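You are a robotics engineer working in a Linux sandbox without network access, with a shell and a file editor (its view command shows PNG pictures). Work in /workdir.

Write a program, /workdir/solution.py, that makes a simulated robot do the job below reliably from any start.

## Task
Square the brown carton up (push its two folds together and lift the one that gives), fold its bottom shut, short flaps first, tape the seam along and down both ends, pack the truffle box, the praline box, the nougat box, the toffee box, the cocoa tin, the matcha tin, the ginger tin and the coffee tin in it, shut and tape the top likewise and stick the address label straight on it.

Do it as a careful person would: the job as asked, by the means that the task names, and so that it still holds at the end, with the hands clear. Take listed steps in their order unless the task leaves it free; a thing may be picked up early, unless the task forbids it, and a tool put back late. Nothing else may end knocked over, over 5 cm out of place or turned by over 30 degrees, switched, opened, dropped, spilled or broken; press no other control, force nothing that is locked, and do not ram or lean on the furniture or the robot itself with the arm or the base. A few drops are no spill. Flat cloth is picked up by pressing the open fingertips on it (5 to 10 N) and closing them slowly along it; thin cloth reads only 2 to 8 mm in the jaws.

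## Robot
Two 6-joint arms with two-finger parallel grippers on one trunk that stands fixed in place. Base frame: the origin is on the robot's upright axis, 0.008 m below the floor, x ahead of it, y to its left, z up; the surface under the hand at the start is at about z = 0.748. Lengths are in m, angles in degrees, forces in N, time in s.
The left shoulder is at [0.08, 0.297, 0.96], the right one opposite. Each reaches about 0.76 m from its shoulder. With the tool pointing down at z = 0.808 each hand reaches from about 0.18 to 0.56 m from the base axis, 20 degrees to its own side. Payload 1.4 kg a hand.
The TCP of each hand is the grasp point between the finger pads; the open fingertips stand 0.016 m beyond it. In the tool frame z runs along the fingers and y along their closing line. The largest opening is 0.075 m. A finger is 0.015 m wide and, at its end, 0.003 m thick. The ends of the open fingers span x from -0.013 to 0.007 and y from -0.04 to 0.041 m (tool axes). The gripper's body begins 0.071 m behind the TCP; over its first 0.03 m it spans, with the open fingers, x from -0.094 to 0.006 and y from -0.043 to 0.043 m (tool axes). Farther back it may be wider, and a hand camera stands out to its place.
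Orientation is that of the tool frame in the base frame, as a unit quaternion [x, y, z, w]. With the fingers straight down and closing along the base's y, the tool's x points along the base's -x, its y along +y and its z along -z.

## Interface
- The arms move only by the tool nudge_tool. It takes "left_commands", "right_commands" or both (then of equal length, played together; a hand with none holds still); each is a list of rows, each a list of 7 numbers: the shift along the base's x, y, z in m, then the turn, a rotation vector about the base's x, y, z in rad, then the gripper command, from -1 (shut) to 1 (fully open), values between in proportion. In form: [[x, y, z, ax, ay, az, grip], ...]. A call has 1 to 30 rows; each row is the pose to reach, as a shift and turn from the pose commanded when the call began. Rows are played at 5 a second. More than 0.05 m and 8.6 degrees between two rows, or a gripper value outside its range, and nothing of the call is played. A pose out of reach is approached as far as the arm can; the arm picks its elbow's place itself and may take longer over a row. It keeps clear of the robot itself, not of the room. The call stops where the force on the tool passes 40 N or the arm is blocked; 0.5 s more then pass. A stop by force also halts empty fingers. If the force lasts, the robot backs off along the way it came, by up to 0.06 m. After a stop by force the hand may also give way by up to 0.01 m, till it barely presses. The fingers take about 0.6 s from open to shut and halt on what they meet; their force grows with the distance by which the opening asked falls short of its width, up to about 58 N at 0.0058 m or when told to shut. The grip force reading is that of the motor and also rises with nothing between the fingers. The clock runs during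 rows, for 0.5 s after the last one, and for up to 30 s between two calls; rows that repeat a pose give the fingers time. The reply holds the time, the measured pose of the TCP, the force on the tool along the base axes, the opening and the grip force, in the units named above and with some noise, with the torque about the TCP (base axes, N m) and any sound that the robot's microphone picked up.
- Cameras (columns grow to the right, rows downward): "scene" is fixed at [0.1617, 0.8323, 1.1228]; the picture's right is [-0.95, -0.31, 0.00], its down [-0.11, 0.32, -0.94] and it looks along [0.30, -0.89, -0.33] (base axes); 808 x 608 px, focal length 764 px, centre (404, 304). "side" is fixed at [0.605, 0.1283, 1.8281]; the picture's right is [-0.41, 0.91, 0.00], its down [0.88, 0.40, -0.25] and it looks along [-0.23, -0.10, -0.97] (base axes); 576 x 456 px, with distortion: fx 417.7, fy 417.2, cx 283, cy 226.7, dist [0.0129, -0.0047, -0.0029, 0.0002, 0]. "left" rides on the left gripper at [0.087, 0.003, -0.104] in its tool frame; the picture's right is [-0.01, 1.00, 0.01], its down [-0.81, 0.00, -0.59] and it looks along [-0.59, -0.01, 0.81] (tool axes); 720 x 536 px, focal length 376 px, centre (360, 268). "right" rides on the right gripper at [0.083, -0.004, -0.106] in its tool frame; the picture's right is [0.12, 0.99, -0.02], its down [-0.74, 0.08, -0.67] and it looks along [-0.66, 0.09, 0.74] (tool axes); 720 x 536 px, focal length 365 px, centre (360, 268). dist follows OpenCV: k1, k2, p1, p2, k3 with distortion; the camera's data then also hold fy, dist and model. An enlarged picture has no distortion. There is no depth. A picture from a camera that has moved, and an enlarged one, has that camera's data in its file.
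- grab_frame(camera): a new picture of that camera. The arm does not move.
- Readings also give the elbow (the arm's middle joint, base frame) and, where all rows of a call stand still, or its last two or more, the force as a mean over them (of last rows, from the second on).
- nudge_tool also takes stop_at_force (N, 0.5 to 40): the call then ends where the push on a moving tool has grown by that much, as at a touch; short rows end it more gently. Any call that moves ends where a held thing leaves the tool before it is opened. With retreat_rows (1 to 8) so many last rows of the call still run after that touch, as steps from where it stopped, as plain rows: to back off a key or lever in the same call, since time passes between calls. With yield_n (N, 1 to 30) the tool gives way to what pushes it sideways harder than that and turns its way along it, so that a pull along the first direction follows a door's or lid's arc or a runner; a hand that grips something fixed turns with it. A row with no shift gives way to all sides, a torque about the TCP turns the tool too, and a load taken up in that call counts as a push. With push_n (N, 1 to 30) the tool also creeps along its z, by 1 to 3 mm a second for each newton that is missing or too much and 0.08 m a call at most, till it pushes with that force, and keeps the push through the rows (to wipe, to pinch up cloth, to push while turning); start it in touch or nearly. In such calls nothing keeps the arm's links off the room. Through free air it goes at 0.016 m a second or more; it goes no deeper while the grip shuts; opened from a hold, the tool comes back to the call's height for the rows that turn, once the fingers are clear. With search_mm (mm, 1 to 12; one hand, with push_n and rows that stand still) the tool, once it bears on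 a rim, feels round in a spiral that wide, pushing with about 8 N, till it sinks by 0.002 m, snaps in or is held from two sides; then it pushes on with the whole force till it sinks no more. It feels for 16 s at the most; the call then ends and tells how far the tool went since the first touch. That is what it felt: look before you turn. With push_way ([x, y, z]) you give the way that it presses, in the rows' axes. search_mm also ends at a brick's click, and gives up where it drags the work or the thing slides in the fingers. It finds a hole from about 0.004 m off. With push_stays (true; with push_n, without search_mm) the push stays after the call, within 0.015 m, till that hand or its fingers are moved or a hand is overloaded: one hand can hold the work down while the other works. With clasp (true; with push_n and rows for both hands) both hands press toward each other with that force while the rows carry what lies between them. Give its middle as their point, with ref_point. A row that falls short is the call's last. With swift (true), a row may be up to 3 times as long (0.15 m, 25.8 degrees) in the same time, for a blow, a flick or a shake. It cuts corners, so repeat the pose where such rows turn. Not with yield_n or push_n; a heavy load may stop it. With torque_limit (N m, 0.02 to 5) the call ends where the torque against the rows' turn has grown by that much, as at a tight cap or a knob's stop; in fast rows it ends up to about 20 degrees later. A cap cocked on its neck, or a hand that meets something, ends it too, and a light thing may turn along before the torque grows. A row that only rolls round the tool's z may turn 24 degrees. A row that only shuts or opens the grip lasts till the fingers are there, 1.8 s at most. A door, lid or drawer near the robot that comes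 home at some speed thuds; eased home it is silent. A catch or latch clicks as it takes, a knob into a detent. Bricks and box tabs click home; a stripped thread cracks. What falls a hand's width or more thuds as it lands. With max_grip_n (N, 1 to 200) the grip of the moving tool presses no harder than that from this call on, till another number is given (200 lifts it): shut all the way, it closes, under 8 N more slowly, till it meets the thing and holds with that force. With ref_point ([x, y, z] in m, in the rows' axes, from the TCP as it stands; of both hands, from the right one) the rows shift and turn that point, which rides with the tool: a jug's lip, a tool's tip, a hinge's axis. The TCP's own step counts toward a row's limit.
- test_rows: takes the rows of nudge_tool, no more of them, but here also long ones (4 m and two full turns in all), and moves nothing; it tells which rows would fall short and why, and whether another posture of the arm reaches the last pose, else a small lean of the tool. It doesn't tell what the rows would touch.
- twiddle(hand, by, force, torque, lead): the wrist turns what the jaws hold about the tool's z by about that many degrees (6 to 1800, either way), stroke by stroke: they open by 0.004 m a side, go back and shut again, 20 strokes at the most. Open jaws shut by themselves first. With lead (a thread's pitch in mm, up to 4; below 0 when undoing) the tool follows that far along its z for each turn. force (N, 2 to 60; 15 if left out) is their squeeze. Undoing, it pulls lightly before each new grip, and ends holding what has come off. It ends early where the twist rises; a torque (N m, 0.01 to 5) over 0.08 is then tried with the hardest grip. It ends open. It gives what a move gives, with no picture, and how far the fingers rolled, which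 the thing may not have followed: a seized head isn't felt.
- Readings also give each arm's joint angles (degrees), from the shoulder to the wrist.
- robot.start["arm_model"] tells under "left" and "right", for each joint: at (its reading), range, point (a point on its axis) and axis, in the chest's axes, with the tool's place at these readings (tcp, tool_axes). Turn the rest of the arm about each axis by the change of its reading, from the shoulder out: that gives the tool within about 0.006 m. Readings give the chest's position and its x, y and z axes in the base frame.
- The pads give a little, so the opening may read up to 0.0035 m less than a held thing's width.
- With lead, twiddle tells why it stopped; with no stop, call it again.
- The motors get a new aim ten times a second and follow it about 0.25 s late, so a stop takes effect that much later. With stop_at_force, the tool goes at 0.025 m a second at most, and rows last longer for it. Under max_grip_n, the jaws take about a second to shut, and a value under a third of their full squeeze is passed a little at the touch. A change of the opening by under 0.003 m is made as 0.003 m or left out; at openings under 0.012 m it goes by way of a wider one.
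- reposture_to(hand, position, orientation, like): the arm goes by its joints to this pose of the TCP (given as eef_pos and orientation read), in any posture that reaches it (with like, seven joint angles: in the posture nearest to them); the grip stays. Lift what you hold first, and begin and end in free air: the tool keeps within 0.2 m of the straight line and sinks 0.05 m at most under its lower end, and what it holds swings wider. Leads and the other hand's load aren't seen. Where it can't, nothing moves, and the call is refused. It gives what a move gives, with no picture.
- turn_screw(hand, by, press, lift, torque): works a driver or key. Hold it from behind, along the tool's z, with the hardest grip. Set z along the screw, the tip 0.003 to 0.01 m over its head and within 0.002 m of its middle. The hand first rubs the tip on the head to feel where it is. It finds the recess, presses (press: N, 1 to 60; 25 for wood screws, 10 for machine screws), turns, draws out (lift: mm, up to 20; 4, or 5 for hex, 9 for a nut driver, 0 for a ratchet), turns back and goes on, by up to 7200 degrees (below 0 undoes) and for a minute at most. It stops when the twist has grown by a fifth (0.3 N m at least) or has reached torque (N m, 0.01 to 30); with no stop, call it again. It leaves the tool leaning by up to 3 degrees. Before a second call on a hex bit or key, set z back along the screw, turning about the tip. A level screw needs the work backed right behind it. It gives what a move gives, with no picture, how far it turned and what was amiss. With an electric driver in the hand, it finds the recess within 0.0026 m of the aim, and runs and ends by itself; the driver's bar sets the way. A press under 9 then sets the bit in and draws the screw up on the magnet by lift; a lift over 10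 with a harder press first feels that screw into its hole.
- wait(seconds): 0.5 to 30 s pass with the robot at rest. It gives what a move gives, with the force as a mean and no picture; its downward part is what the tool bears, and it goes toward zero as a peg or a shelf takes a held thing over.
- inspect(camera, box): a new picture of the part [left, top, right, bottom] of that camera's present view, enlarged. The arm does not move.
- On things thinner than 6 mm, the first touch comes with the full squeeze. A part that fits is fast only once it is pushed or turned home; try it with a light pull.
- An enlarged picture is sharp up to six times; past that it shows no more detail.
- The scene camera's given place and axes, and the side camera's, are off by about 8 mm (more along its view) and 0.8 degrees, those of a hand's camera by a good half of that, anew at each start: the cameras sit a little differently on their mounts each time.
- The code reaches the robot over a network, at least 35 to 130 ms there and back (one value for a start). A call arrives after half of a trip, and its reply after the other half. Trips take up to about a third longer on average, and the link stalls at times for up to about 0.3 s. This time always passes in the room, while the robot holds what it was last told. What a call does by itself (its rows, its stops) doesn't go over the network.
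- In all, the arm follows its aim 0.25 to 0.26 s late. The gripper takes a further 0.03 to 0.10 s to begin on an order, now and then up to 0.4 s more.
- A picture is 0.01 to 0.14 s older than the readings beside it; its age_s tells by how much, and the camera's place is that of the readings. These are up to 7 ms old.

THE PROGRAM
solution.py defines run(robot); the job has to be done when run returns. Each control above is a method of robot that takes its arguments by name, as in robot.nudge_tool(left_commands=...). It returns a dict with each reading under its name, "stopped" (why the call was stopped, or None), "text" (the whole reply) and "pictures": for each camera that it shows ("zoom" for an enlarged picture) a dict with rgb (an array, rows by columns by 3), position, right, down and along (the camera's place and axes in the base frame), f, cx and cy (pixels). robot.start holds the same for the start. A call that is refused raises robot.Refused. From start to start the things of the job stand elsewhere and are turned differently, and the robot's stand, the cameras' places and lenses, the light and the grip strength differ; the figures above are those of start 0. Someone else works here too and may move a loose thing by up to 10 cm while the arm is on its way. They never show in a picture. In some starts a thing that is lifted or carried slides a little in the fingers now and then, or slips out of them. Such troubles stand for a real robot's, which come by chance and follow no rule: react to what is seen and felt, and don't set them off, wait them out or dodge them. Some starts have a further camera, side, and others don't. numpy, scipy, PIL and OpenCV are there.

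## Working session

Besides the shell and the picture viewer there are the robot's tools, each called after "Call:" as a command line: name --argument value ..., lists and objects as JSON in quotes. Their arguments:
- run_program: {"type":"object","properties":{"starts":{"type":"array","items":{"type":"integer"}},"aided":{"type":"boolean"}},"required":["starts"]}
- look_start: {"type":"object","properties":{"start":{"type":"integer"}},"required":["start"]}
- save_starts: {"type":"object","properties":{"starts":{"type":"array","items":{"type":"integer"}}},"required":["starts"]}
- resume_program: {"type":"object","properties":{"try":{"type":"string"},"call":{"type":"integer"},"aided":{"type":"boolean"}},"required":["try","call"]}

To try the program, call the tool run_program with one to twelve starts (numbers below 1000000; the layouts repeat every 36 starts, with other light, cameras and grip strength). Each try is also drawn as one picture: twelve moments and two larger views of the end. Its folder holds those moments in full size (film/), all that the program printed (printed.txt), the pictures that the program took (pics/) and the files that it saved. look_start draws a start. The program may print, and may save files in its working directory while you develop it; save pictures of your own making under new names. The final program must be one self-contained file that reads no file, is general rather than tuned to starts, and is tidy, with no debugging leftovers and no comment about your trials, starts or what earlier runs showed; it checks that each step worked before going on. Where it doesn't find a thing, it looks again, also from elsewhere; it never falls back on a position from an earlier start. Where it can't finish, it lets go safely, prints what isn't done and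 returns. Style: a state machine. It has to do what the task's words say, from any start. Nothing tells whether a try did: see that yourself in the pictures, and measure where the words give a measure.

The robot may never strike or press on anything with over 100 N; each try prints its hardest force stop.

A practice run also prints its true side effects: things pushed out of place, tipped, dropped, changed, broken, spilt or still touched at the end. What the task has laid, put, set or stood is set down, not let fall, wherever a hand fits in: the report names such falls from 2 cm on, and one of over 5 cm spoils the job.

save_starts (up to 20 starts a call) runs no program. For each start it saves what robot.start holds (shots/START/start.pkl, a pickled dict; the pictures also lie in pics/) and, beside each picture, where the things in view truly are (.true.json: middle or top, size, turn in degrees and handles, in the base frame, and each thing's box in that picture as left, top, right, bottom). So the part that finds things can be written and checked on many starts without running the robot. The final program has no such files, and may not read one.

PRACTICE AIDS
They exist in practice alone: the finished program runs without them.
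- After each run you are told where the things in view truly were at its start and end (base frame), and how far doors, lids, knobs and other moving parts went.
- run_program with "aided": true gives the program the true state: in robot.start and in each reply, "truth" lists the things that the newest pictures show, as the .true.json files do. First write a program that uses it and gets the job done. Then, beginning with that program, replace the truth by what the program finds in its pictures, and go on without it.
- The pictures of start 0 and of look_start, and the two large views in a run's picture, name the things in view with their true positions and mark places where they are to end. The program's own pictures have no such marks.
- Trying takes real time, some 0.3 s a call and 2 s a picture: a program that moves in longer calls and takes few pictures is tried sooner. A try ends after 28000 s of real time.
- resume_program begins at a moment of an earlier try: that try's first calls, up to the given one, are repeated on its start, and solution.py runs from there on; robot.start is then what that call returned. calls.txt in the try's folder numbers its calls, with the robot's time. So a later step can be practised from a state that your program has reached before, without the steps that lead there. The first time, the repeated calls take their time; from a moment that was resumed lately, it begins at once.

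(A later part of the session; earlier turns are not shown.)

Call:
run_program --starts '[404,409,410,412,413,416,417,418,424,426,428,430]'

```text
start 404: the program ran to its end; ended at 1643 s after 972 calls; force stops 0; side effects: none; picture: runs/129_start404/film.png
truly, at the start (base frame, m): brown carton middle [0.399, 0.064, 0.74], turned -88.0 degrees; truffle box middle [0.6, 0.08, 0.756], turned -122.0 degrees; brown carton inside top [0.354, 0.063, 0.821], turned -88.0 degrees; praline box middle [0.437, 0.244, 0.756], turned 19.0 degrees; nougat box middle [0.423, 0.346, 0.756], turned 177.0 degrees; toffee box middle [0.564, 0.366, 0.756], turned -136.0 degrees; cocoa tin middle [0.559, 0.254, 0.756], turned 16.0 degrees; matcha tin middle [0.376, 0.425, 0.756], turned -114.0 degrees; ginger tin middle [0.499, 0.442, 0.756], turned -62.0 degrees; coffee tin middle [0.357, 0.261, 0.756], turned -71.0 degrees; address label middle [0.607, -0.438, 0.813], turned -118.0 degrees; brown carton front bottom flap middle [0.308, 0.061, 0.74], turned to 0.0 degrees (shut 90.0, open 0.0); brown carton back bottom flap middle [0.313, -0.099, 0.749], turned to 0.0 degrees (shut 90.0, open 0.0); brown carton left bottom flap middle [0.31, 0.096, 0.746], turned to 0.0 degrees (shut 90.0, open 0.0); brown carton right bottom flap middle [0.318, -0.134, 0.742], turned to -0.0 degrees (shut 90.0, open 0.0); brown carton back wall middle [0.404, -0.096, 0.749], turned to 178.0 degrees (shut 90.0, open 0.0)
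truly, at the end (base frame, m): brown carton middle [0.39, -0.143, 0.79], turned 125.0 degrees; truffle box middle [0.517, -0.084, 0.762], turned 126.0 degrees; brown carton inside top [0.457, -0.097, 0.746], turned 125.0 degrees; praline box middle [0.489, -0.043, 0.761], turned 125.0 degrees; nougat box middle [0.396, -0.106, 0.762], turned 35.0 degrees; toffee box middle [0.423, -0.148, 0.762], turned 125.0 degrees; cocoa tin middle [0.425, -0.124, 0.798], turned 20.0 degrees; ginger tin middle [0.488, -0.07, 0.798], turned 102.0 degrees; coffee tin middle [0.442, -0.075, 0.762], turned 59.0 degrees; address label middle [0.421, -0.125, 0.843], turned 35.0 degrees; brown carton front top flap middle [0.423, -0.12, 0.841], turned to 90.3 degrees (shut 90.0, open 0.0); brown carton left top flap middle [0.497, -0.158, 0.834], turned to 94.8 degrees (shut 90.0, open 0.0); brown carton left wall middle [0.522, -0.19, 0.79], turned to 87.6 degrees (shut 90.0, open 0.0); red tape gun middle [0.566, -0.302, 0.767], turned 45.0 degrees; label feeder middle [0.636, -0.453, 0.775], turned -118.0 degrees; brown carton front bottom flap middle [0.423, -0.12, 0.74], turned to 90.0 degrees (shut 90.0, open 0.0)
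truly, parts that move: brown carton front bottom flap turns from 90 (shut) to 0 (open) degrees: 0 at the start, 0 to 90.4 on the way, 90 at the end; brown carton back bottom flap turns from 90 (shut) to 0 (open) degrees: 0 at the start, -16.2 to 90.4 on the way, 90 at the end; brown carton left bottom flap turns from 90 (shut) to 0 (open) degrees: 0 at the start, -0.3 to 162.4 on the way, 89.7 at the end; brown carton right bottom flap turns from 90 (shut) to 0 (open) degrees: -0 at the start, -0.1 to 159.1 on the way, 89.7 at the end; brown carton back wall turns from 90 (shut) to 0 (open) degrees: 178 at the start, 86.3 to 178 on the way, 92.4 at the end; brown carton right wall turns from 90 (shut) to 0 (open) degrees: 2 at the start, 2 to 127.4 on the way, 87.6 at the end; brown carton back top flap turns from 90 (shut) to 0 (open) degrees: 0 at the start, -8.4 to 90.4 on the way, 90.4 at the end; brown carton right top flap turns from 90 (shut) to 0 (open) degrees: -0 at the start, -0 to 163.4 on the way, 95.8 at the end
The carton is packed, taped and labelled.

start 409: the program ran to its end; ended at 1938 s after 1110 calls; force stops 0; side effects: none; picture: runs/129_start409/film.png
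truly, at the start (base frame, m): brown carton middle [0.472, 0.016, 0.739], turned -73.0 degrees; truffle box middle [0.499, 0.23, 0.755], turned -81.0 degrees; brown carton inside top [0.43, 0.003, 0.821], turned -73.0 degrees; praline box middle [0.59, 0.281, 0.755], turned 136.0 degrees; nougat box middle [0.77, 0.293, 0.755], turned -176.0 degrees; toffee box middle [0.419, 0.4, 0.755], turned -65.0 degrees; cocoa tin middle [0.416, 0.32, 0.756], turned 113.0 degrees; matcha tin middle [0.372, 0.225, 0.756], turned 33.0 degrees; ginger tin middle [0.636, 0.391, 0.756], turned -43.0 degrees; coffee tin middle [0.685, 0.083, 0.756], turned -105.0 degrees; address label middle [0.48, -0.481, 0.813], turned -77.0 degrees; label feeder middle [0.512, -0.474, 0.775], turned -77.0 degrees; brown carton left bottom flap middle [0.378, 0.024, 0.746], turned to 0.0 degrees (shut 90.0, open 0.0); brown carton left wall middle [0.462, 0.049, 0.746], turned to 2.0 degrees (shut 90.0, open 0.0); brown carton left top flap middle [0.546, 0.075, 0.746], turned to 0.0 degrees (shut 90.0, open 0.0); brown carton right bottom flap middle [0.446, -0.196, 0.742], turned to -0.0 degrees (shut 90.0, open 0.0)
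truly, at the end (base frame, m): brown carton middle [0.534, -0.059, 0.79], turned -45.0 degrees; truffle box middle [0.421, -0.141, 0.762], turned 46.0 degrees; brown carton inside top [0.476, -0.117, 0.745], turned -45.0 degrees; praline box middle [0.455, -0.176, 0.761], turned 46.0 degrees; nougat box middle [0.499, -0.06, 0.761], turned -45.0 degrees; toffee box middle [0.534, -0.096, 0.761], turned -134.0 degrees; cocoa tin middle [0.462, -0.099, 0.762], turned -108.0 degrees; matcha tin middle [0.509, -0.088, 0.798], turned -69.0 degrees; ginger tin middle [0.454, -0.151, 0.798], turned 8.0 degrees; coffee tin middle [0.495, -0.135, 0.762], turned -145.0 degrees; address label middle [0.447, -0.151, 0.842], turned 44.0 degrees; label feeder middle [0.512, -0.474, 0.775], turned -77.0 degrees; brown carton back wall middle [0.422, -0.179, 0.79], turned to 92.3 degrees (shut 90.0, open 0.0); brown carton back top flap middle [0.451, -0.15, 0.84], turned to 90.4 degrees (shut 90.0, open 0.0); red tape gun middle [0.551, -0.324, 0.766], turned 22.0 degrees; brown carton right top flap middle [0.531, -0.174, 0.831], turned to 97.3 degrees (shut 90.0, open 0.0)
truly, parts that move: brown carton left bottom flap turns from 90 (shut) to 0 (open) degrees: 0 at the start, -0.1 to 158.3 on the way, 89.7 at the end; brown carton left wall turns from 90 (shut) to 0 (open) degrees: 2 at the start, 2 to 130.6 on the way, 87.7 at the end; brown carton left top flap turns from 90 (shut) to 0 (open) degrees: 0 at the start, -0.3 to 167.3 on the way, 97.9 at the end; brown carton right bottom flap turns from 90 (shut) to 0 (open) degrees: -0 at the start, -0.6 to 159.6 on the way, 89.7 at the end; brown carton back bottom flap turns from 90 (shut) to 0 (open) degrees: 0 at the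 start, -12.7 to 90.4 on the way, 90.1 at the end; brown carton front bottom flap turns from 90 (shut) to 0 (open) degrees: 0 at the start, -0.2 to 90.4 on the way, 90 at the end; brown carton back wall turns from 90 (shut) to 0 (open) degrees: 178 at the start, 85.9 to 178 on the way, 92.3 at the end; brown carton right wall turns from 90 (shut) to 0 (open) degrees: 2 at the start, 2 to 135 on the way, 87.7 at the end
gather: the hand does not get down to the nougat box
gather: the hand does not get down to the nougat box
gather: the left hand does not reach [0.742 0.311 0.767]
The carton is packed, taped and labelled.

start 410: the program ran to its end; ended at 1652 s after 1018 calls; force stops 0; side effects: none; picture: runs/129_start410/film.png
truly, at the start (base frame, m): truffle box middle [0.33, 0.18, 0.75], turned -170.0 degrees; brown carton inside top [0.317, -0.037, 0.816], turned -95.0 degrees; praline box middle [0.499, 0.298, 0.75], turned 22.0 degrees; nougat box middle [0.629, 0.147, 0.75], turned 110.0 degrees; toffee box middle [0.556, 0.201, 0.75], turned 126.0 degrees; cocoa tin middle [0.455, 0.203, 0.751], turned 30.0 degrees; matcha tin middle [0.408, 0.385, 0.751], turned -54.0 degrees; ginger tin middle [0.581, -0.011, 0.751], turned -101.0 degrees; coffee tin middle [0.458, 0.125, 0.751], turned 52.0 degrees; address label middle [0.329, -0.555, 0.807], turned -100.0 degrees; brown carton front bottom flap middle [0.27, -0.033, 0.734], turned to 0.0 degrees (shut 90.0, open 0.0); brown carton left bottom flap middle [0.277, 0.002, 0.741], turned to 0.0 degrees (shut 90.0, open 0.0); brown carton left wall middle [0.364, -0.005, 0.741], turned to 2.0 degrees (shut 90.0, open 0.0); brown carton back bottom flap middle [0.257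, -0.192, 0.744], turned to 0.0 degrees (shut 90.0, open 0.0); brown carton back wall middle [0.348, -0.2, 0.744], turned to 178.0 degrees (shut 90.0, open 0.0); brown carton right bottom flap middle [0.258, -0.227, 0.737], turned to -0.0 degrees (shut 90.0, open 0.0)
truly, at the end (base frame, m): brown carton middle [0.532, -0.073, 0.785], turned -76.0 degrees; truffle box middle [0.392, -0.085, 0.757], turned -75.0 degrees; brown carton inside top [0.453, -0.093, 0.74], turned -76.0 degrees; praline box middle [0.513, -0.104, 0.756], turned -73.0 degrees; nougat box middle [0.404, -0.133, 0.756], turned 15.0 degrees; toffee box middle [0.501, -0.056, 0.756], turned -163.0 degrees; cocoa tin middle [0.417, -0.112, 0.793], turned -17.0 degrees; matcha tin middle [0.489, -0.093, 0.793], turned -157.0 degrees; ginger tin middle [0.443, -0.073, 0.757], turned 4.0 degrees; coffee tin middle [0.46, -0.119, 0.757], turned -23.0 degrees; address label middle [0.403, -0.111, 0.838], turned 13.0 degrees; label feeder middle [0.361, -0.56, 0.77], turned -100.0 degrees; red tape gun middle [0.477, -0.388, 0.761], turned -18.0 degrees; brown carton right top flap middle [0.471, -0.17, 0.832], turned to 89.9 degrees (shut 90.0, open 0.0); brown carton right wall middle [0.482, -0.209, 0.785], turned to 87.6 degrees (shut 90.0, open 0.0); brown carton back top flap middle [0.415, -0.109, 0.835], turned to 90.2 degrees (shut 90.0, open 0.0)
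truly, parts that move: brown carton front bottom flap turns from 90 (shut) to 0 (open) degrees: 0 at the start, -0.9 to 90.1 on the way, 90 at the end; brown carton left bottom flap turns from 90 (shut) to 0 (open) degrees: 0 at the start, -0.1 to 154.1 on the way, 89.7 at the end; brown carton left wall turns from 90 (shut) to 0 (open) degrees: 2 at the start, 2 to 128.1 on the way, 87.6 at the end; brown carton back bottom flap turns from 90 (shut) to 0 (open) degrees: 0 at the start, -13.2 to 90.4 on the way, 90 at the end; brown carton back wall turns from 90 (shut) to 0 (open) degrees: 178 at the start, 86.4 to 178 on the way, 92.4 at the end; brown carton right bottom flap turns from 90 (shut) to 0 (open) degrees: -0 at the start, -0 to 160.1 on the way, 89.9 at the end; brown carton right wall turns from 90 (shut) to 0 (open) degrees: 2 at the start, 2 to 134.4 on the way, 87.6 at the end; brown carton right top flap turns from 90 (shut) to 0 (open) degrees: -0 at the start, -0.9 to 158.8 on the way, 89.9 at the end
fold: the carton has shifted
The carton is packed, taped and labelled.

start 412: the program ran to its end; ended at 1566 s after 967 calls; force stops 0; side effects: none; picture: runs/129_start412/film.png
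truly, at the start (base frame, m): brown carton middle [0.524, 0.122, 0.732], turned -88.0 degrees; truffle box middle [0.633, 0.481, 0.748], turned 115.0 degrees; brown carton inside top [0.479, 0.12, 0.814], turned -88.0 degrees; praline box middle [0.325, 0.273, 0.748], turned 4.0 degrees; nougat box middle [0.494, 0.364, 0.748], turned -11.0 degrees; toffee box middle [0.394, 0.357, 0.748], turned 31.0 degrees; cocoa tin middle [0.636, 0.35, 0.749], turned 40.0 degrees; matcha tin middle [0.447, 0.525, 0.749], turned 150.0 degrees; ginger tin middle [0.331, 0.178, 0.749], turned 91.0 degrees; coffee tin middle [0.318, 0.484, 0.749], turned -8.0 degrees; address label middle [0.513, -0.418, 0.805], turned -68.0 degrees; brown carton back bottom flap middle [0.438, -0.041, 0.741], turned to 0.0 degrees (shut 90.0, open 0.0); brown carton front bottom flap middle [0.433, 0.119, 0.732], turned to 0.0 degrees (shut 90.0, open 0.0); brown carton right bottom flap middle [0.443, -0.076, 0.735], turned to -0.0 degrees (shut 90.0, open 0.0); brown carton left bottom flap middle [0.435, 0.154, 0.739], turned to 0.0 degrees (shut 90.0, open 0.0); brown carton back wall middle [0.529, -0.038, 0.741], turned to 178.0 degrees (shut 90.0, open 0.0)
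truly, at the end (base frame, m): brown carton middle [0.416, -0.096, 0.783], turned 137.0 degrees; truffle box middle [0.489, 0.022, 0.754], turned -132.0 degrees; brown carton inside top [0.472, -0.037, 0.738], turned 137.0 degrees; praline box middle [0.412, -0.057, 0.754], turned 137.0 degrees; nougat box middle [0.448, -0.092, 0.754], turned -133.0 degrees; toffee box middle [0.527, -0.01, 0.754], turned -42.0 degrees; cocoa tin middle [0.489, -0.049, 0.754], turned -4.0 degrees; matcha tin middle [0.448, -0.072, 0.79], turned 145.0 degrees; ginger tin middle [0.496, -0.004, 0.79], turned 27.0 degrees; coffee tin middle [0.452, -0.017, 0.754], turned 125.0 degrees; address label middle [0.437, -0.068, 0.835], turned 48.0 degrees; label feeder middle [0.544, -0.406, 0.768], turned -68.0 degrees; red tape gun middle [0.517, -0.233, 0.759], turned 3.0 degrees; brown carton front top flap middle [0.444, -0.067, 0.833], turned to 90.3 degrees (shut 90.0, open 0.0); brown carton left top flap middle [0.524, -0.088, 0.826], turned to 94.7 degrees (shut 90.0, open 0.0)
truly, parts that move: brown carton back bottom flap turns from 90 (shut) to 0 (open) degrees: 0 at the start, -10.1 to 90.3 on the way, 90 at the end; brown carton front bottom flap turns from 90 (shut) to 0 (open) degrees: 0 at the start, -1.5 to 90.3 on the way, 90 at the end; brown carton right bottom flap turns from 90 (shut) to 0 (open) degrees: -0 at the start, -0.1 to 154.6 on the way, 89.7 at the end; brown carton left bottom flap turns from 90 (shut) to 0 (open) degrees: 0 at the start, -0.6 to 160.4 on the way, 89.7 at the end; brown carton back wall turns from 90 (shut) to 0 (open) degrees: 178 at the start, 86.8 to 178 on the way, 92.4 at the end; brown carton left wall turns from 90 (shut) to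 0 (open) degrees: 2 at the start, 2 to 134.7 on the way, 87.6 at the end; brown carton left top flap turns from 90 (shut) to 0 (open) degrees: 0 at the start, -1.3 to 165.2 on the way, 94.7 at the end; brown carton right wall turns from 90 (shut) to 0 (open) degrees: 2 at the start, 2 to 127.6 on the way, 87.6 at the end
The carton is packed, taped and labelled.

start 413: the program ran to its end; ended at 1673 s after 1054 calls; force stops 0; side effects: none; picture: runs/129_start413/film.png
truly, at the start (base frame, m): brown carton middle [0.413, 0.167, 0.748], turned -93.0 degrees; truffle box middle [0.431, 0.367, 0.765], turned 62.0 degrees; brown carton inside top [0.369, 0.169, 0.83], turned -93.0 degrees; praline box middle [0.475, 0.581, 0.765], turned -74.0 degrees; nougat box middle [0.336, 0.454, 0.765], turned 69.0 degrees; toffee box middle [0.558, 0.425, 0.765], turned 17.0 degrees; cocoa tin middle [0.62, 0.54, 0.765], turned 155.0 degrees; matcha tin middle [0.289, 0.508, 0.765], turned -33.0 degrees; ginger tin middle [0.623, 0.29, 0.765], turned -167.0 degrees; coffee tin middle [0.443, 0.471, 0.765], turned 75.0 degrees; address label middle [0.5, -0.354, 0.822], turned -88.0 degrees; brown carton back bottom flap middle [0.315, 0.011, 0.758], turned to 0.0 degrees (shut 90.0, open 0.0); brown carton right bottom flap middle [0.317, -0.024, 0.751], turned to -0.0 degrees (shut 90.0, open 0.0); brown carton back wall middle [0.406, 0.007, 0.758], turned to 178.0 degrees (shut 90.0, open 0.0); brown carton right wall middle [0.405, -0.028, 0.751], turned to 2.0 degrees (shut 90.0, open 0.0); brown carton front bottom flap middle [0.322, 0.171, 0.748], turned to 0.0 degrees (shut 90.0, open 0.0)
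truly, at the end (base frame, m): brown carton middle [0.518, 0.025, 0.799], turned -40.0 degrees; truffle box middle [0.409, -0.065, 0.771], turned 140.0 degrees; brown carton inside top [0.465, -0.038, 0.755], turned -40.0 degrees; praline box middle [0.52, -0.011, 0.771], turned -130.0 degrees; nougat box middle [0.482, 0.022, 0.771], turned 140.0 degrees; toffee box middle [0.447, -0.097, 0.771], turned 50.0 degrees; cocoa tin middle [0.483, -0.053, 0.771], turned 111.0 degrees; matcha tin middle [0.446, -0.02, 0.771], turned 99.0 degrees; ginger tin middle [0.494, -0.006, 0.807], turned 131.0 degrees; coffee tin middle [0.438, -0.07, 0.807], turned 127.0 degrees; address label middle [0.435, -0.073, 0.851], turned 53.0 degrees; label feeder middle [0.533, -0.352, 0.784], turned -88.0 degrees; brown carton back wall middle [0.412, -0.101, 0.799], turned to 90.1 degrees (shut 90.0, open 0.0); brown carton back top flap middle [0.439, -0.07, 0.849], turned to 90.5 degrees (shut 90.0, open 0.0); brown carton right top flap middle [0.524, -0.087, 0.842], turned to 95.4 degrees (shut 90.0, open 0.0)
truly, parts that move: brown carton back bottom flap turns from 90 (shut) to 0 (open) degrees: 0 at the start, -13.7 to 90.4 on the way, 90 at the end; brown carton right bottom flap turns from 90 (shut) to 0 (open) degrees: -0 at the start, -0.5 to 163.2 on the way, 89.9 at the end; brown carton back wall turns from 90 (shut) to 0 (open) degrees: 178 at the start, 49.1 to 178 on the way, 90.1 at the end; brown carton right wall turns from 90 (shut) to 0 (open) degrees: 2 at the start, 2 to 134.9 on the way, 89.9 at the end; brown carton front bottom flap turns from 90 (shut) to 0 (open) degrees: 0 at the start, -0.7 to 90.4 on the way, 90.2 at the end; brown carton right top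 flap turns from 90 (shut) to 0 (open) degrees: -0 at the start, -1.4 to 162.6 on the way, 95.4 at the end; brown carton left bottom flap turns from 90 (shut) to 0 (open) degrees: 0 at the start, -0.1 to 155 on the way, 89.7 at the end; brown carton left wall turns from 90 (shut) to 0 (open) degrees: 2 at the start, 2 to 130.9 on the way, 89.9 at the end
pack: the matcha tin was not where it had been
The carton is packed, taped and labelled.

start 416: the program ran to its end; ended at 1716 s after 988 calls; force stops 0; side effects: none; picture: runs/129_start416/film.png
truly, at the start (base frame, m): brown carton middle [0.433, 0.081, 0.745], turned -93.0 degrees; truffle box middle [0.445, 0.57, 0.762], turned 60.0 degrees; brown carton inside top [0.388, 0.083, 0.827], turned -93.0 degrees; praline box middle [0.558, 0.275, 0.762], turned -111.0 degrees; nougat box middle [0.674, 0.324, 0.762], turned -161.0 degrees; toffee box middle [0.489, 0.368, 0.762], turned 86.0 degrees; cocoa tin middle [0.663, 0.247, 0.762], turned 21.0 degrees; matcha tin middle [0.468, 0.494, 0.762], turned -45.0 degrees; ginger tin middle [0.596, 0.02, 0.762], turned 144.0 degrees; coffee tin middle [0.609, 0.506, 0.762], turned -67.0 degrees; address label middle [0.547, -0.433, 0.819], turned -87.0 degrees; brown carton back bottom flap middle [0.333, -0.074, 0.755], turned to 0.0 degrees (shut 90.0, open 0.0); brown carton front bottom flap middle [0.341, 0.086, 0.745], turned to 0.0 degrees (shut 90.0, open 0.0); brown carton back wall middle [0.424, -0.079, 0.755], turned to 178.0 degrees (shut 90.0, open 0.0); brown carton left bottom flap middle [0.347, 0.121, 0.752], turned to 0.0 degrees (shut 90.0, open 0.0); brown carton left wall middle [0.434, 0.116, 0.752],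 turned to 2.0 degrees (shut 90.0, open 0.0)
truly, at the end (base frame, m): brown carton middle [0.443, -0.129, 0.796], turned 137.0 degrees; truffle box middle [0.551, -0.041, 0.767], turned -42.0 degrees; brown carton inside top [0.499, -0.069, 0.751], turned 137.0 degrees; praline box middle [0.472, -0.122, 0.767], turned -133.0 degrees; nougat box middle [0.436, -0.088, 0.768], turned -43.0 degrees; toffee box middle [0.515, -0.007, 0.768], turned 138.0 degrees; cocoa tin middle [0.522, -0.037, 0.804], turned -44.0 degrees; matcha tin middle [0.47, -0.101, 0.804], turned -49.0 degrees; ginger tin middle [0.512, -0.082, 0.768], turned 94.0 degrees; coffee tin middle [0.473, -0.051, 0.768], turned 71.0 degrees; address label middle [0.468, -0.101, 0.848], turned 48.0 degrees; label feeder middle [0.58, -0.431, 0.781], turned -87.0 degrees; brown carton front top flap middle [0.47, -0.099, 0.846], turned to 90.4 degrees (shut 90.0, open 0.0); red tape gun middle [0.57, -0.244, 0.773], turned 9.0 degrees; brown carton left top flap middle [0.551, -0.12, 0.838], turned to 96.1 degrees (shut 90.0, open 0.0); brown carton left wall middle [0.582, -0.147, 0.796], turned to 87.6 degrees (shut 90.0, open 0.0)
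truly, parts that move: brown carton back bottom flap turns from 90 (shut) to 0 (open) degrees: 0 at the start, -16 to 90.3 on the way, 90 at the end; brown carton front bottom flap turns from 90 (shut) to 0 (open) degrees: 0 at the start, -0.9 to 90.4 on the way, 90 at the end; brown carton back wall turns from 90 (shut) to 0 (open) degrees: 178 at the start, 86.6 to 178 on the way, 92.4 at the end; brown carton left bottom flap turns from 90 (shut) to 0 (open) degrees: 0 at the start, -0.6 to 162.5 on the way, 89.7 at the end; brown carton left wall turns from 90 (shut) to 0 (open) degrees: 2 at the start, 2 to 135 on the way, 87.6 at the end; brown carton back top flap turns from 90 (shut) to 0 (open) degrees: 0 at the start, -8.9 to 90.4 on the way, 90.3 at the end; brown carton right bottom flap turns from 90 (shut) to 0 (open) degrees: -0 at the start, -0.1 to 155.6 on the way, 89.9 at the end; brown carton right wall turns from 90 (shut) to 0 (open) degrees: 2 at the start, 2 to 128.9 on the way, 87.6 at the end
prepare: the ginger tin was not where it had been
The carton is packed, taped and labelled.

start 417: the program ran to its end; ended at 2031 s after 1240 calls; force stops 0; side effects: none; picture: runs/129_start417/film.png
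truly, at the start (base frame, m): brown carton middle [0.457, 0.169, 0.734], turned -93.0 degrees; truffle box middle [0.707, 0.349, 0.75], turned 2.0 degrees; brown carton inside top [0.412, 0.171, 0.815], turned -93.0 degrees; praline box middle [0.551, 0.579, 0.75], turned -89.0 degrees; nougat box middle [0.542, 0.335, 0.75], turned -119.0 degrees; toffee box middle [0.362, 0.427, 0.75], turned 7.0 degrees; cocoa tin middle [0.439, 0.396, 0.75], turned -94.0 degrees; matcha tin middle [0.617, 0.311, 0.75], turned 17.0 degrees; ginger tin middle [0.637, 0.022, 0.75], turned 13.0 degrees; coffee tin middle [0.66, 0.222, 0.75], turned 117.0 degrees; address label middle [0.566, -0.371, 0.807], turned -114.0 degrees; brown carton back bottom flap middle [0.358, 0.014, 0.743], turned to 0.0 degrees (shut 90.0, open 0.0); brown carton right bottom flap middle [0.36, -0.021, 0.737], turned to -0.0 degrees (shut 90.0, open 0.0); brown carton back wall middle [0.449, 0.009, 0.743], turned to 178.0 degrees (shut 90.0, open 0.0); brown carton front bottom flap middle [0.365, 0.174, 0.734], turned to 0.0 degrees (shut 90.0, open 0.0); brown carton left bottom flap middle [0.371, 0.208, 0.74], turned to 0.0 degrees (shut 90.0, open 0.0)
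truly, at the end (base frame, m): brown carton middle [0.329, -0.082, 0.784], turned 120.0 degrees; truffle box middle [0.337, -0.045, 0.756], turned 120.0 degrees; brown carton inside top [0.4, -0.042, 0.74], turned 120.0 degrees; praline box middle [0.46, -0.031, 0.756], turned -149.0 degrees; nougat box middle [0.362, -0.088, 0.756], turned 120.0 degrees; toffee box middle [0.434, 0.011, 0.756], turned 121.0 degrees; cocoa tin middle [0.435, -0.023, 0.792], turned -175.0 degrees; matcha tin middle [0.386, -0.018, 0.756], turned 132.0 degrees; ginger tin middle [0.366, -0.065, 0.792], turned 120.0 degrees; coffee tin middle [0.411, -0.06, 0.756], turned 54.0 degrees; address label middle [0.362, -0.062, 0.837], turned 31.0 degrees; label feeder middle [0.596, -0.384, 0.769], turned -114.0 degrees; brown carton left top flap middle [0.435, -0.106, 0.827], turned to 95.6 degrees (shut 90.0, open 0.0); brown carton left wall middle [0.457, -0.14, 0.784], turned to 87.6 degrees (shut 90.0, open 0.0); brown carton front top flap middle [0.365, -0.062, 0.835], turned to 90.3 degrees (shut 90.0, open 0.0); red tape gun middle [0.511, -0.195, 0.761], turned 8.0 degrees
truly, parts that move: brown carton back bottom flap turns from 90 (shut) to 0 (open) degrees: 0 at the start, -15.1 to 90.3 on the way, 90 at the end; brown carton right bottom flap turns from 90 (shut) to 0 (open) degrees: -0 at the start, -0 to 153.2 on the way, 89.7 at the end; brown carton back wall turns from 90 (shut) to 0 (open) degrees: 178 at the start, 49.8 to 178 on the way, 92.4 at the end; brown carton front bottom flap turns from 90 (shut) to 0 (open) degrees: 0 at the start, -2.6 to 90.4 on the way, 90 at the end; brown carton left bottom flap turns from 90 (shut) to 0 (open) degrees: 0 at the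 start, 0 to 159.9 on the way, 89.7 at the end; brown carton back top flap turns from 90 (shut) to 0 (open) degrees: 0 at the start, -9.8 to 90.4 on the way, 90.3 at the end; brown carton right wall turns from 90 (shut) to 0 (open) degrees: 2 at the start, 2 to 130.2 on the way, 87.6 at the end; brown carton left wall turns from 90 (shut) to 0 (open) degrees: 2 at the start, 2 to 135 on the way, 87.6 at the end
prepare: the coffee tin was not where it had been
pack: the truffle box has shifted
pack: something lies where the coffee tin is to go
tape: the tape gun slid in the jaws
tape: the roller left its course
The tape is missing in places.
The carton is packed, taped and labelled.

start 418: the program ran to its end; ended at 782 s after 473 calls; force stops 0; side effects: none; picture: runs/129_start418/film.png
truly, at the start (base frame, m): brown carton middle [0.444, 0.029, 0.749], turned -96.0 degrees; truffle box middle [0.593, 0.365, 0.765], turned 72.0 degrees; brown carton inside top [0.4, 0.033, 0.831], turned -96.0 degrees; praline box middle [0.275, -0.038, 0.765], turned 7.0 degrees; nougat box middle [0.495, 0.199, 0.765], turned -179.0 degrees; toffee box middle [0.492, 0.289, 0.765], turned 3.0 degrees; cocoa tin middle [0.431, 0.405, 0.766], turned 40.0 degrees; matcha tin middle [0.685, 0.186, 0.766], turned 53.0 degrees; ginger tin middle [0.373, 0.221, 0.766], turned 0.0 degrees; coffee tin middle [0.575, 0.184, 0.766], turned 120.0 degrees; address label middle [0.385, -0.539, 0.822], turned -60.0 degrees; brown carton back bottom flap middle [0.338, -0.121, 0.758], turned to 0.0 degrees (shut 90.0, open 0.0); brown carton front bottom flap middle [0.354, 0.038, 0.749], turned to 0.0 degrees (shut 90.0, open 0.0); brown carton right bottom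 flap middle [0.339, -0.157, 0.752], turned to -0.0 degrees (shut 90.0, open 0.0); brown carton left bottom flap middle [0.361, 0.072, 0.756], turned to 0.0 degrees (shut 90.0, open 0.0); brown carton back wall middle [0.429, -0.13, 0.758], turned to 178.0 degrees (shut 90.0, open 0.0)
truly, at the end (base frame, m): brown carton middle [0.391, -0.2, 0.879], turned -41.0 degrees; truffle box middle [0.593, 0.365, 0.765], turned 72.0 degrees; brown carton inside top [0.444, -0.138, 0.923], turned -41.0 degrees; praline box middle [0.362, 0.472, 0.765], turned 75.0 degrees; nougat box middle [0.388, 0.322, 0.765], turned 93.0 degrees; toffee box middle [0.492, 0.289, 0.765], turned 3.0 degrees; cocoa tin middle [0.431, 0.405, 0.766], turned 40.0 degrees; matcha tin middle [0.685, 0.186, 0.766], turned 53.0 degrees; ginger tin middle [0.316, 0.395, 0.766], turned 19.0 degrees; coffee tin middle [0.575, 0.184, 0.766], turned 120.0 degrees; address label middle [0.385, -0.539, 0.822], turned -60.0 degrees; label feeder middle [0.414, -0.523, 0.785], turned -60.0 degrees; brown carton front bottom flap middle [0.41, -0.178, 0.958], turned to 45.1 degrees (shut 90.0, open 0.0); brown carton front top flap middle [0.391, -0.2, 0.787], turned to 1.1 degrees (shut 90.0, open 0.0); brown carton right bottom flap middle [0.506, -0.189, 0.921], turned to 95.9 degrees (shut 90.0, open 0.0); brown carton right wall middle [0.535, -0.217, 0.879], turned to 87.6 degrees (shut 90.0, open 0.0)
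truly, parts that move: brown carton back bottom flap turns from 90 (shut) to 0 (open) degrees: 0 at the start, -14.5 to 90.4 on the way, 46.3 at the end; brown carton front bottom flap turns from 90 (shut) to 0 (open) degrees: 0 at the start, -0.4 to 89.2 on the way, 45.1 at the end; brown carton right bottom flap turns from 90 (shut) to 0 (open) degrees: -0 at the start, -0.1 to 163.4 on the way, 95.9 at the end; brown carton left bottom flap turns from 90 (shut) to 0 (open) degrees: 0 at the start, 0 to 155.7 on the way, 90.4 at the end; brown carton back wall turns from 90 (shut) to 0 (open) degrees: 178 at the start, 86.2 to 178 on the way, 92.4 at the end; brown carton right wall turns from 90 (shut) to 0 (open) degrees: 2 at the start, 2 to 134.9 on the way, 87.6 at the end; brown carton left wall turns from 90 (shut) to 0 (open) degrees: 2 at the start, 2 to 128.7 on the way, 87.6 at the end; brown carton left top flap turns from 90 (shut) to 0 (open) degrees: 0 at the start, -0.5 to 0 on the way, -0.5 at the end
prepare: the tape gun slipped from the jaws
prepare: the tape gun was not where it had been
tape: the tape gun slipped from the jaws
tape: the hand cannot get at the tape gun
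tape: the hand cannot get at the tape gun
tape: the hand cannot get at the tape gun
tape: the hand cannot get at the tape gun
tape: the hand cannot get at the tape gun
return_gun: the hand cannot get at the tape gun
return_gun: the hand cannot get at the tape gun
return_gun: the hand cannot get at the tape gun
return_gun: the hand cannot get at the tape gun
return_gun: the hand cannot get at the tape gun
return_gun: the hand cannot get at the tape gun
Not done: taping its bottom, packing the goods, folding its top, taping its top, sticking the label on, putting the tape gun back.

start 424: the program ran to its end; ended at 1498 s after 935 calls; force stops 0; side effects: none; picture: runs/129_start424/film.png
truly, at the start (base frame, m): brown carton middle [0.381, 0.019, 0.751], turned -68.0 degrees; truffle box middle [0.379, 0.187, 0.767], turned -93.0 degrees; brown carton inside top [0.339, 0.002, 0.832], turned -68.0 degrees; praline box middle [0.693, 0.33, 0.767], turned -11.0 degrees; nougat box middle [0.425, 0.339, 0.767], turned 37.0 degrees; toffee box middle [0.573, 0.175, 0.767], turned 150.0 degrees; cocoa tin middle [0.326, 0.375, 0.767], turned 83.0 degrees; matcha tin middle [0.297, 0.466, 0.767], turned 72.0 degrees; ginger tin middle [0.524, 0.466, 0.767], turned -157.0 degrees; coffee tin middle [0.48, 0.259, 0.767], turned 141.0 degrees; address label middle [0.492, -0.46, 0.824], turned -86.0 degrees; brown carton left bottom flap middle [0.287, 0.018, 0.757], turned to 0.0 degrees (shut 90.0, open 0.0); brown carton front bottom flap middle [0.296, -0.016, 0.751], turned to 0.0 degrees (shut 90.0, open 0.0); brown carton left wall middle [0.367, 0.051, 0.757], turned to 2.0 degrees (shut 90.0, open 0.0); brown carton back bottom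 flap middle [0.357, -0.164, 0.76], turned to 0.0 degrees (shut 90.0, open 0.0); brown carton back wall middle [0.441, -0.129, 0.76], turned to 178.0 degrees (shut 90.0, open 0.0)
truly, at the end (base frame, m): brown carton middle [0.434, -0.187, 0.801], turned 134.0 degrees; truffle box middle [0.512, -0.07, 0.773], turned 47.0 degrees; brown carton inside top [0.493, -0.13, 0.757], turned 134.0 degrees; praline box middle [0.468, -0.187, 0.773], turned -46.0 degrees; nougat box middle [0.434, -0.151, 0.773], turned 134.0 degrees; toffee box middle [0.547, -0.106, 0.773], turned 47.0 degrees; cocoa tin middle [0.474, -0.111, 0.773], turned -141.0 degrees; matcha tin middle [0.509, -0.146, 0.773], turned -10.0 degrees; coffee tin middle [0.52, -0.1, 0.809], turned -21.0 degrees; address label middle [0.457, -0.162, 0.854], turned 44.0 degrees; label feeder middle [0.525, -0.458, 0.786], turned -86.0 degrees; brown carton front top flap middle [0.463, -0.159, 0.852], turned to 90.4 degrees (shut 90.0, open 0.0); red tape gun middle [0.547, -0.309, 0.778], turned -2.0 degrees; brown carton left top flap middle [0.543, -0.184, 0.842], turned to 98.7 degrees (shut 90.0, open 0.0); brown carton left wall middle [0.572, -0.212, 0.801], turned to 87.6 degrees (shut 90.0, open 0.0); brown carton front bottom flap middle [0.463, -0.159, 0.751], turned to 90.0 degrees (shut 90.0, open 0.0)
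truly, parts that move: brown carton left bottom flap turns from 90 (shut) to 0 (open) degrees: 0 at the start, 0 to 158.1 on the way, 89.7 at the end; brown carton front bottom flap turns from 90 (shut) to 0 (open) degrees: 0 at the start, 0 to 90.3 on the way, 90 at the end; brown carton left wall turns from 90 (shut) to 0 (open) degrees: 2 at the start, 2 to 128.8 on the way, 87.6 at the end; brown carton back bottom flap turns from 90 (shut) to 0 (open) degrees: 0 at the start, -16.5 to 90.4 on the way, 90 at the end; brown carton back wall turns from 90 (shut) to 0 (open) degrees: 178 at the start, 45.6 to 178 on the way, 92.4 at the end; brown carton right bottom flap turns from 90 (shut) to 0 (open) degrees: -0 at the start, -0.5 to 161.4 on the way, 89.9 at the end; brown carton right wall turns from 90 (shut) to 0 (open) degrees: 2 at the start, 2 to 134.4 on the way, 87.6 at the end; brown carton left top flap turns from 90 (shut) to 0 (open) degrees: 0 at the start, -1.8 to 170.1 on the way, 98.7 at the end
The carton is packed, taped and labelled.

start 426: the program ran to its end; ended at 1852 s after 1081 calls; force stops 0; side effects: none; picture: runs/129_start426/film.png
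truly, at the start (base frame, m): brown carton middle [0.39, 0.069, 0.738], turned -101.0 degrees; truffle box middle [0.362, 0.352, 0.754], turned -36.0 degrees; brown carton inside top [0.346, 0.077, 0.82], turned -101.0 degrees; praline box middle [0.487, 0.391, 0.754], turned 33.0 degrees; nougat box middle [0.599, 0.165, 0.754], turned 120.0 degrees; toffee box middle [0.597, 0.056, 0.754], turned -127.0 degrees; cocoa tin middle [0.658, 0.309, 0.755], turned -170.0 degrees; matcha tin middle [0.532, 0.216, 0.755], turned -5.0 degrees; ginger tin middle [0.396, 0.432, 0.755], turned -103.0 degrees; coffee tin middle [0.552, -0.086, 0.755], turned 165.0 degrees; address label middle [0.349, -0.485, 0.812], turned -95.0 degrees; label feeder middle [0.382, -0.487, 0.774], turned -95.0 degrees; red tape gun middle [0.398, -0.341, 0.765], turned 13.0 degrees; brown carton left bottom flap middle [0.311, 0.12, 0.745], turned to 0.0 degrees (shut 90.0, open 0.0); brown carton front bottom flap middle [0.301, 0.087, 0.738], turned to 0.0 degrees (shut 90.0, open 0.0); brown carton left wall middle [0.397, 0.103, 0.745], turned to 2.0 degrees (shut 90.0, open 0.0)
truly, at the end (base frame, m): brown carton middle [0.545, -0.073, 0.789], turned -73.0 degrees; brown carton inside top [0.467, -0.097, 0.744], turned -73.0 degrees; praline box middle [0.529, -0.106, 0.761], turned -72.0 degrees; nougat box middle [0.42, -0.137, 0.76], turned 17.0 degrees; toffee box middle [0.512, -0.059, 0.76], turned 19.0 degrees; cocoa tin middle [0.473, -0.122, 0.761], turned 121.0 degrees; matcha tin middle [0.503, -0.084, 0.797], turned -152.0 degrees; ginger tin middle [0.457, -0.075, 0.761], turned 3.0 degrees; coffee tin middle [0.429, -0.118, 0.797], turned -103.0 degrees; address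 label middle [0.426, -0.119, 0.842], turned 16.0 degrees; label feeder middle [0.382, -0.487, 0.774], turned -95.0 degrees; red tape gun middle [0.395, -0.342, 0.765], turned 13.0 degrees; brown carton right top flap middle [0.489, -0.174, 0.832], turned to 95.6 degrees (shut 90.0, open 0.0); brown carton right wall middle [0.502, -0.212, 0.789], turned to 87.6 degrees (shut 90.0, open 0.0); brown carton back top flap middle [0.43, -0.116, 0.839], turned to 90.3 degrees (shut 90.0, open 0.0); brown carton back wall middle [0.391, -0.128, 0.789], turned to 92.4 degrees (shut 90.0, open 0.0)
truly, parts that move: brown carton left bottom flap turns from 90 (shut) to 0 (open) degrees: 0 at the start, 0 to 156.3 on the way, 89.7 at the end; brown carton front bottom flap turns from 90 (shut) to 0 (open) degrees: 0 at the start, 0 to 90.3 on the way, 90 at the end; brown carton left wall turns from 90 (shut) to 0 (open) degrees: 2 at the start, 2 to 129.9 on the way, 87.6 at the end; brown carton back wall turns from 90 (shut) to 0 (open) degrees: 178 at the start, 86.2 to 178 on the way, 92.4 at the end; brown carton back bottom flap turns from 90 (shut) to 0 (open) degrees: 0 at the start, -12.7 to 90.3 on the way, 90 at the end; brown carton right wall turns from 90 (shut) to 0 (open) degrees: 2 at the start, 2 to 134.8 on the way, 87.6 at the end; brown carton right top flap turns from 90 (shut) to 0 (open) degrees: -0 at the start, -0.8 to 163.9 on the way, 95.6 at the end; brown carton back top flap turns from 90 (shut) to 0 (open) degrees: 0 at the start, -2.1 to 90.4 on the way, 90.3 at the end
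prepare: the nougat box slipped from the jaws
stand: the carton has shifted
The carton is packed, taped and labelled.

start 428: the program ran to its end; ended at 1638 s after 962 calls; force stops 0; side effects: none; picture: runs/129_start428/film.png
truly, at the start (base frame, m): brown carton middle [0.37, 0.072, 0.749], turned -99.0 degrees; truffle box middle [0.584, 0.193, 0.765], turned 109.0 degrees; brown carton inside top [0.326, 0.079, 0.831], turned -99.0 degrees; praline box middle [0.435, 0.389, 0.765], turned -170.0 degrees; nougat box middle [0.245, 0.447, 0.765], turned 14.0 degrees; toffee box middle [0.347, 0.428, 0.765], turned 40.0 degrees; cocoa tin middle [0.523, -0.079, 0.766], turned 65.0 degrees; matcha tin middle [0.55, 0.396, 0.766], turned 85.0 degrees; ginger tin middle [0.299, 0.348, 0.766], turned 175.0 degrees; coffee tin middle [0.321, 0.24, 0.766], turned -114.0 degrees; address label middle [0.352, -0.456, 0.822], turned -95.0 degrees; brown carton back bottom flap middle [0.254, -0.071, 0.758], turned to 0.0 degrees (shut 90.0, open 0.0); brown carton back wall middle [0.345, -0.086, 0.758], turned to 178.0 degrees (shut 90.0, open 0.0); brown carton front bottom flap middle [0.279, 0.087, 0.749], turned to 0.0 degrees (shut 90.0, open 0.0); brown carton left bottom flap middle [0.289, 0.121, 0.756], turned to 0.0 degrees (shut 90.0, open 0.0); brown carton left wall middle [0.375, 0.107, 0.756], turned to 2.0 degrees (shut 90.0, open 0.0)
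truly, at the end (base frame, m): brown carton middle [0.314, -0.121, 0.799], turned 106.0 degrees; truffle box middle [0.33, -0.086, 0.771], turned -163.0 degrees; praline box middle [0.451, -0.104, 0.771], turned 107.0 degrees; nougat box middle [0.344, -0.134, 0.771], turned -163.0 degrees; toffee box middle [0.435, -0.057, 0.771], turned 107.0 degrees; cocoa tin middle [0.428, -0.09, 0.807], turned -57.0 degrees; matcha tin middle [0.353, -0.114, 0.807], turned -100.0 degrees; ginger tin middle [0.382, -0.072, 0.771], turned -103.0 degrees; coffee tin middle [0.398, -0.118, 0.771], turned 112.0 degrees; address label middle [0.354, -0.107, 0.852], turned 16.0 degrees; label feeder middle [0.385, -0.459, 0.785], turned -95.0 degrees; red tape gun middle [0.385, -0.312, 0.776], turned 9.0 degrees; brown carton left wall middle [0.424, -0.208, 0.8], turned to 87.7 degrees (shut 90.0, open 0.0); brown carton left top flap middle [0.411, -0.169, 0.841], turned to 97.1 degrees (shut 90.0, open 0.0); brown carton front top flap middle [0.353, -0.11, 0.85], turned to 90.3 degrees (shut 90.0, open 0.0); brown carton left bottom flap middle [0.411, -0.169, 0.753], turned to 89.7 degrees (shut 90.0, open 0.0)
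truly, parts that move: brown carton back bottom flap turns from 90 (shut) to 0 (open) degrees: 0 at the start, -11.2 to 90.4 on the way, 90 at the end; brown carton back wall turns from 90 (shut) to 0 (open) degrees: 178 at the start, 45 to 178 on the way, 92.3 at the end; brown carton front bottom flap turns from 90 (shut) to 0 (open) degrees: 0 at the start, 0 to 90.3 on the way, 90 at the end; brown carton left bottom flap turns from 90 (shut) to 0 (open) degrees: 0 at the start, -0.1 to 158.1 on the way, 89.7 at the end; brown carton left wall turns from 90 (shut) to 0 (open) degrees: 2 at the start, 2 to 135 on the way, 87.7 at the end; brown carton back top flap turns from 90 (shut) to 0 (open) degrees: 0 at the start, -0.7 to 90.4 on the way, 90.3 at the end; brown carton right top flap turns from 90 (shut) to 0 (open) degrees: -0 at the start, -0.2 to 167.1 on the way, 95.6 at the end; brown carton right wall turns from 90 (shut) to 0 (open) degrees: 2 at the start, 2 to 135 on the way, 87.7 at the end
The carton is packed, taped and labelled.

start 430: the program ran to its end; ended at 1593 s after 965 calls; force stops 0; side effects: none; picture: runs/129_start430/film.png
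truly, at the start (base frame, m): brown carton middle [0.366, 0.129, 0.738], turned -79.0 degrees; truffle box middle [0.6, 0.187, 0.755], turned 103.0 degrees; brown carton inside top [0.322, 0.12, 0.82], turned -79.0 degrees; praline box middle [0.594, 0.009, 0.755], turned 1.0 degrees; nougat box middle [0.522, 0.569, 0.755], turned 151.0 degrees; toffee box middle [0.616, 0.306, 0.755], turned -65.0 degrees; cocoa tin middle [0.472, 0.304, 0.755], turned 21.0 degrees; matcha tin middle [0.356, 0.379, 0.755], turned -92.0 degrees; ginger tin middle [0.587, 0.373, 0.755], turned 33.0 degrees; coffee tin middle [0.349, 0.308, 0.755], turned -180.0 degrees; address label middle [0.486, -0.43, 0.812], turned -57.0 degrees; brown carton back bottom flap middle [0.308, -0.046, 0.748], turned to 0.0 degrees (shut 90.0, open 0.0); brown carton right bottom flap middle [0.319, -0.08, 0.741], turned to -0.0 degrees (shut 90.0, open 0.0); brown carton back wall middle [0.398, -0.028, 0.748], turned to 178.0 degrees (shut 90.0, open 0.0); brown carton front bottom flap middle [0.276, 0.111, 0.738], turned to 0.0 degrees (shut 90.0, open 0.0); brown carton right wall middle [0.405, -0.062, 0.741], turned to 2.0 degrees (shut 90.0, open 0.0)
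truly, at the end (base frame, m): brown carton middle [0.5, -0.167, 0.789], turned 136.0 degrees; truffle box middle [0.499, -0.13, 0.761], turned -134.0 degrees; brown carton inside top [0.558, -0.109, 0.745], turned 136.0 degrees; praline box middle [0.613, -0.084, 0.761], turned -44.0 degrees; nougat box middle [0.578, -0.049, 0.76], turned -134.0 degrees; toffee box middle [0.534, -0.165, 0.761], turned 136.0 degrees; cocoa tin middle [0.571, -0.122, 0.761], turned -25.0 degrees; ginger tin middle [0.528, -0.134, 0.797], turned 34.0 degrees; coffee tin middle [0.585, -0.075, 0.797], turned 118.0 degrees; address label middle [0.526, -0.143, 0.842], turned 45.0 degrees; label feeder middle [0.513, -0.412, 0.774], turned -57.0 degrees; red tape gun middle [0.382, -0.233, 0.766], turned 12.0 degrees; brown carton front top flap middle [0.529, -0.138, 0.839], turned to 90.4 degrees (shut 90.0, open 0.0)
truly, parts that move: brown carton back bottom flap turns from 90 (shut) to 0 (open) degrees: 0 at the start, -13.3 to 90.3 on the way, 90 at the end; brown carton right bottom flap turns from 90 (shut) to 0 (open) degrees: -0 at the start, -0.1 to 157.2 on the way, 89.7 at the end; brown carton back wall turns from 90 (shut) to 0 (open) degrees: 178 at the start, 84.6 to 178 on the way, 92.4 at the end; brown carton front bottom flap turns from 90 (shut) to 0 (open) degrees: 0 at the start, -1.3 to 90.4 on the way, 90 at the end; brown carton right wall turns from 90 (shut) to 0 (open) degrees: 2 at the start, 2 to 130.6 on the way, 87.6 at the end; brown carton left wall turns from 90 (shut) to 0 (open) degrees: 2 at the start, 2 to 135 on the way, 87.6 at the end; brown carton left top flap turns from 90 (shut) to 0 (open) degrees: 0 at the start, -1.3 to 169.6 on the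 way, 99.1 at the end; brown carton left bottom flap turns from 90 (shut) to 0 (open) degrees: 0 at the start, -0.4 to 160 on the way, 89.7 at the end
The carton is packed, taped and labelled.
```

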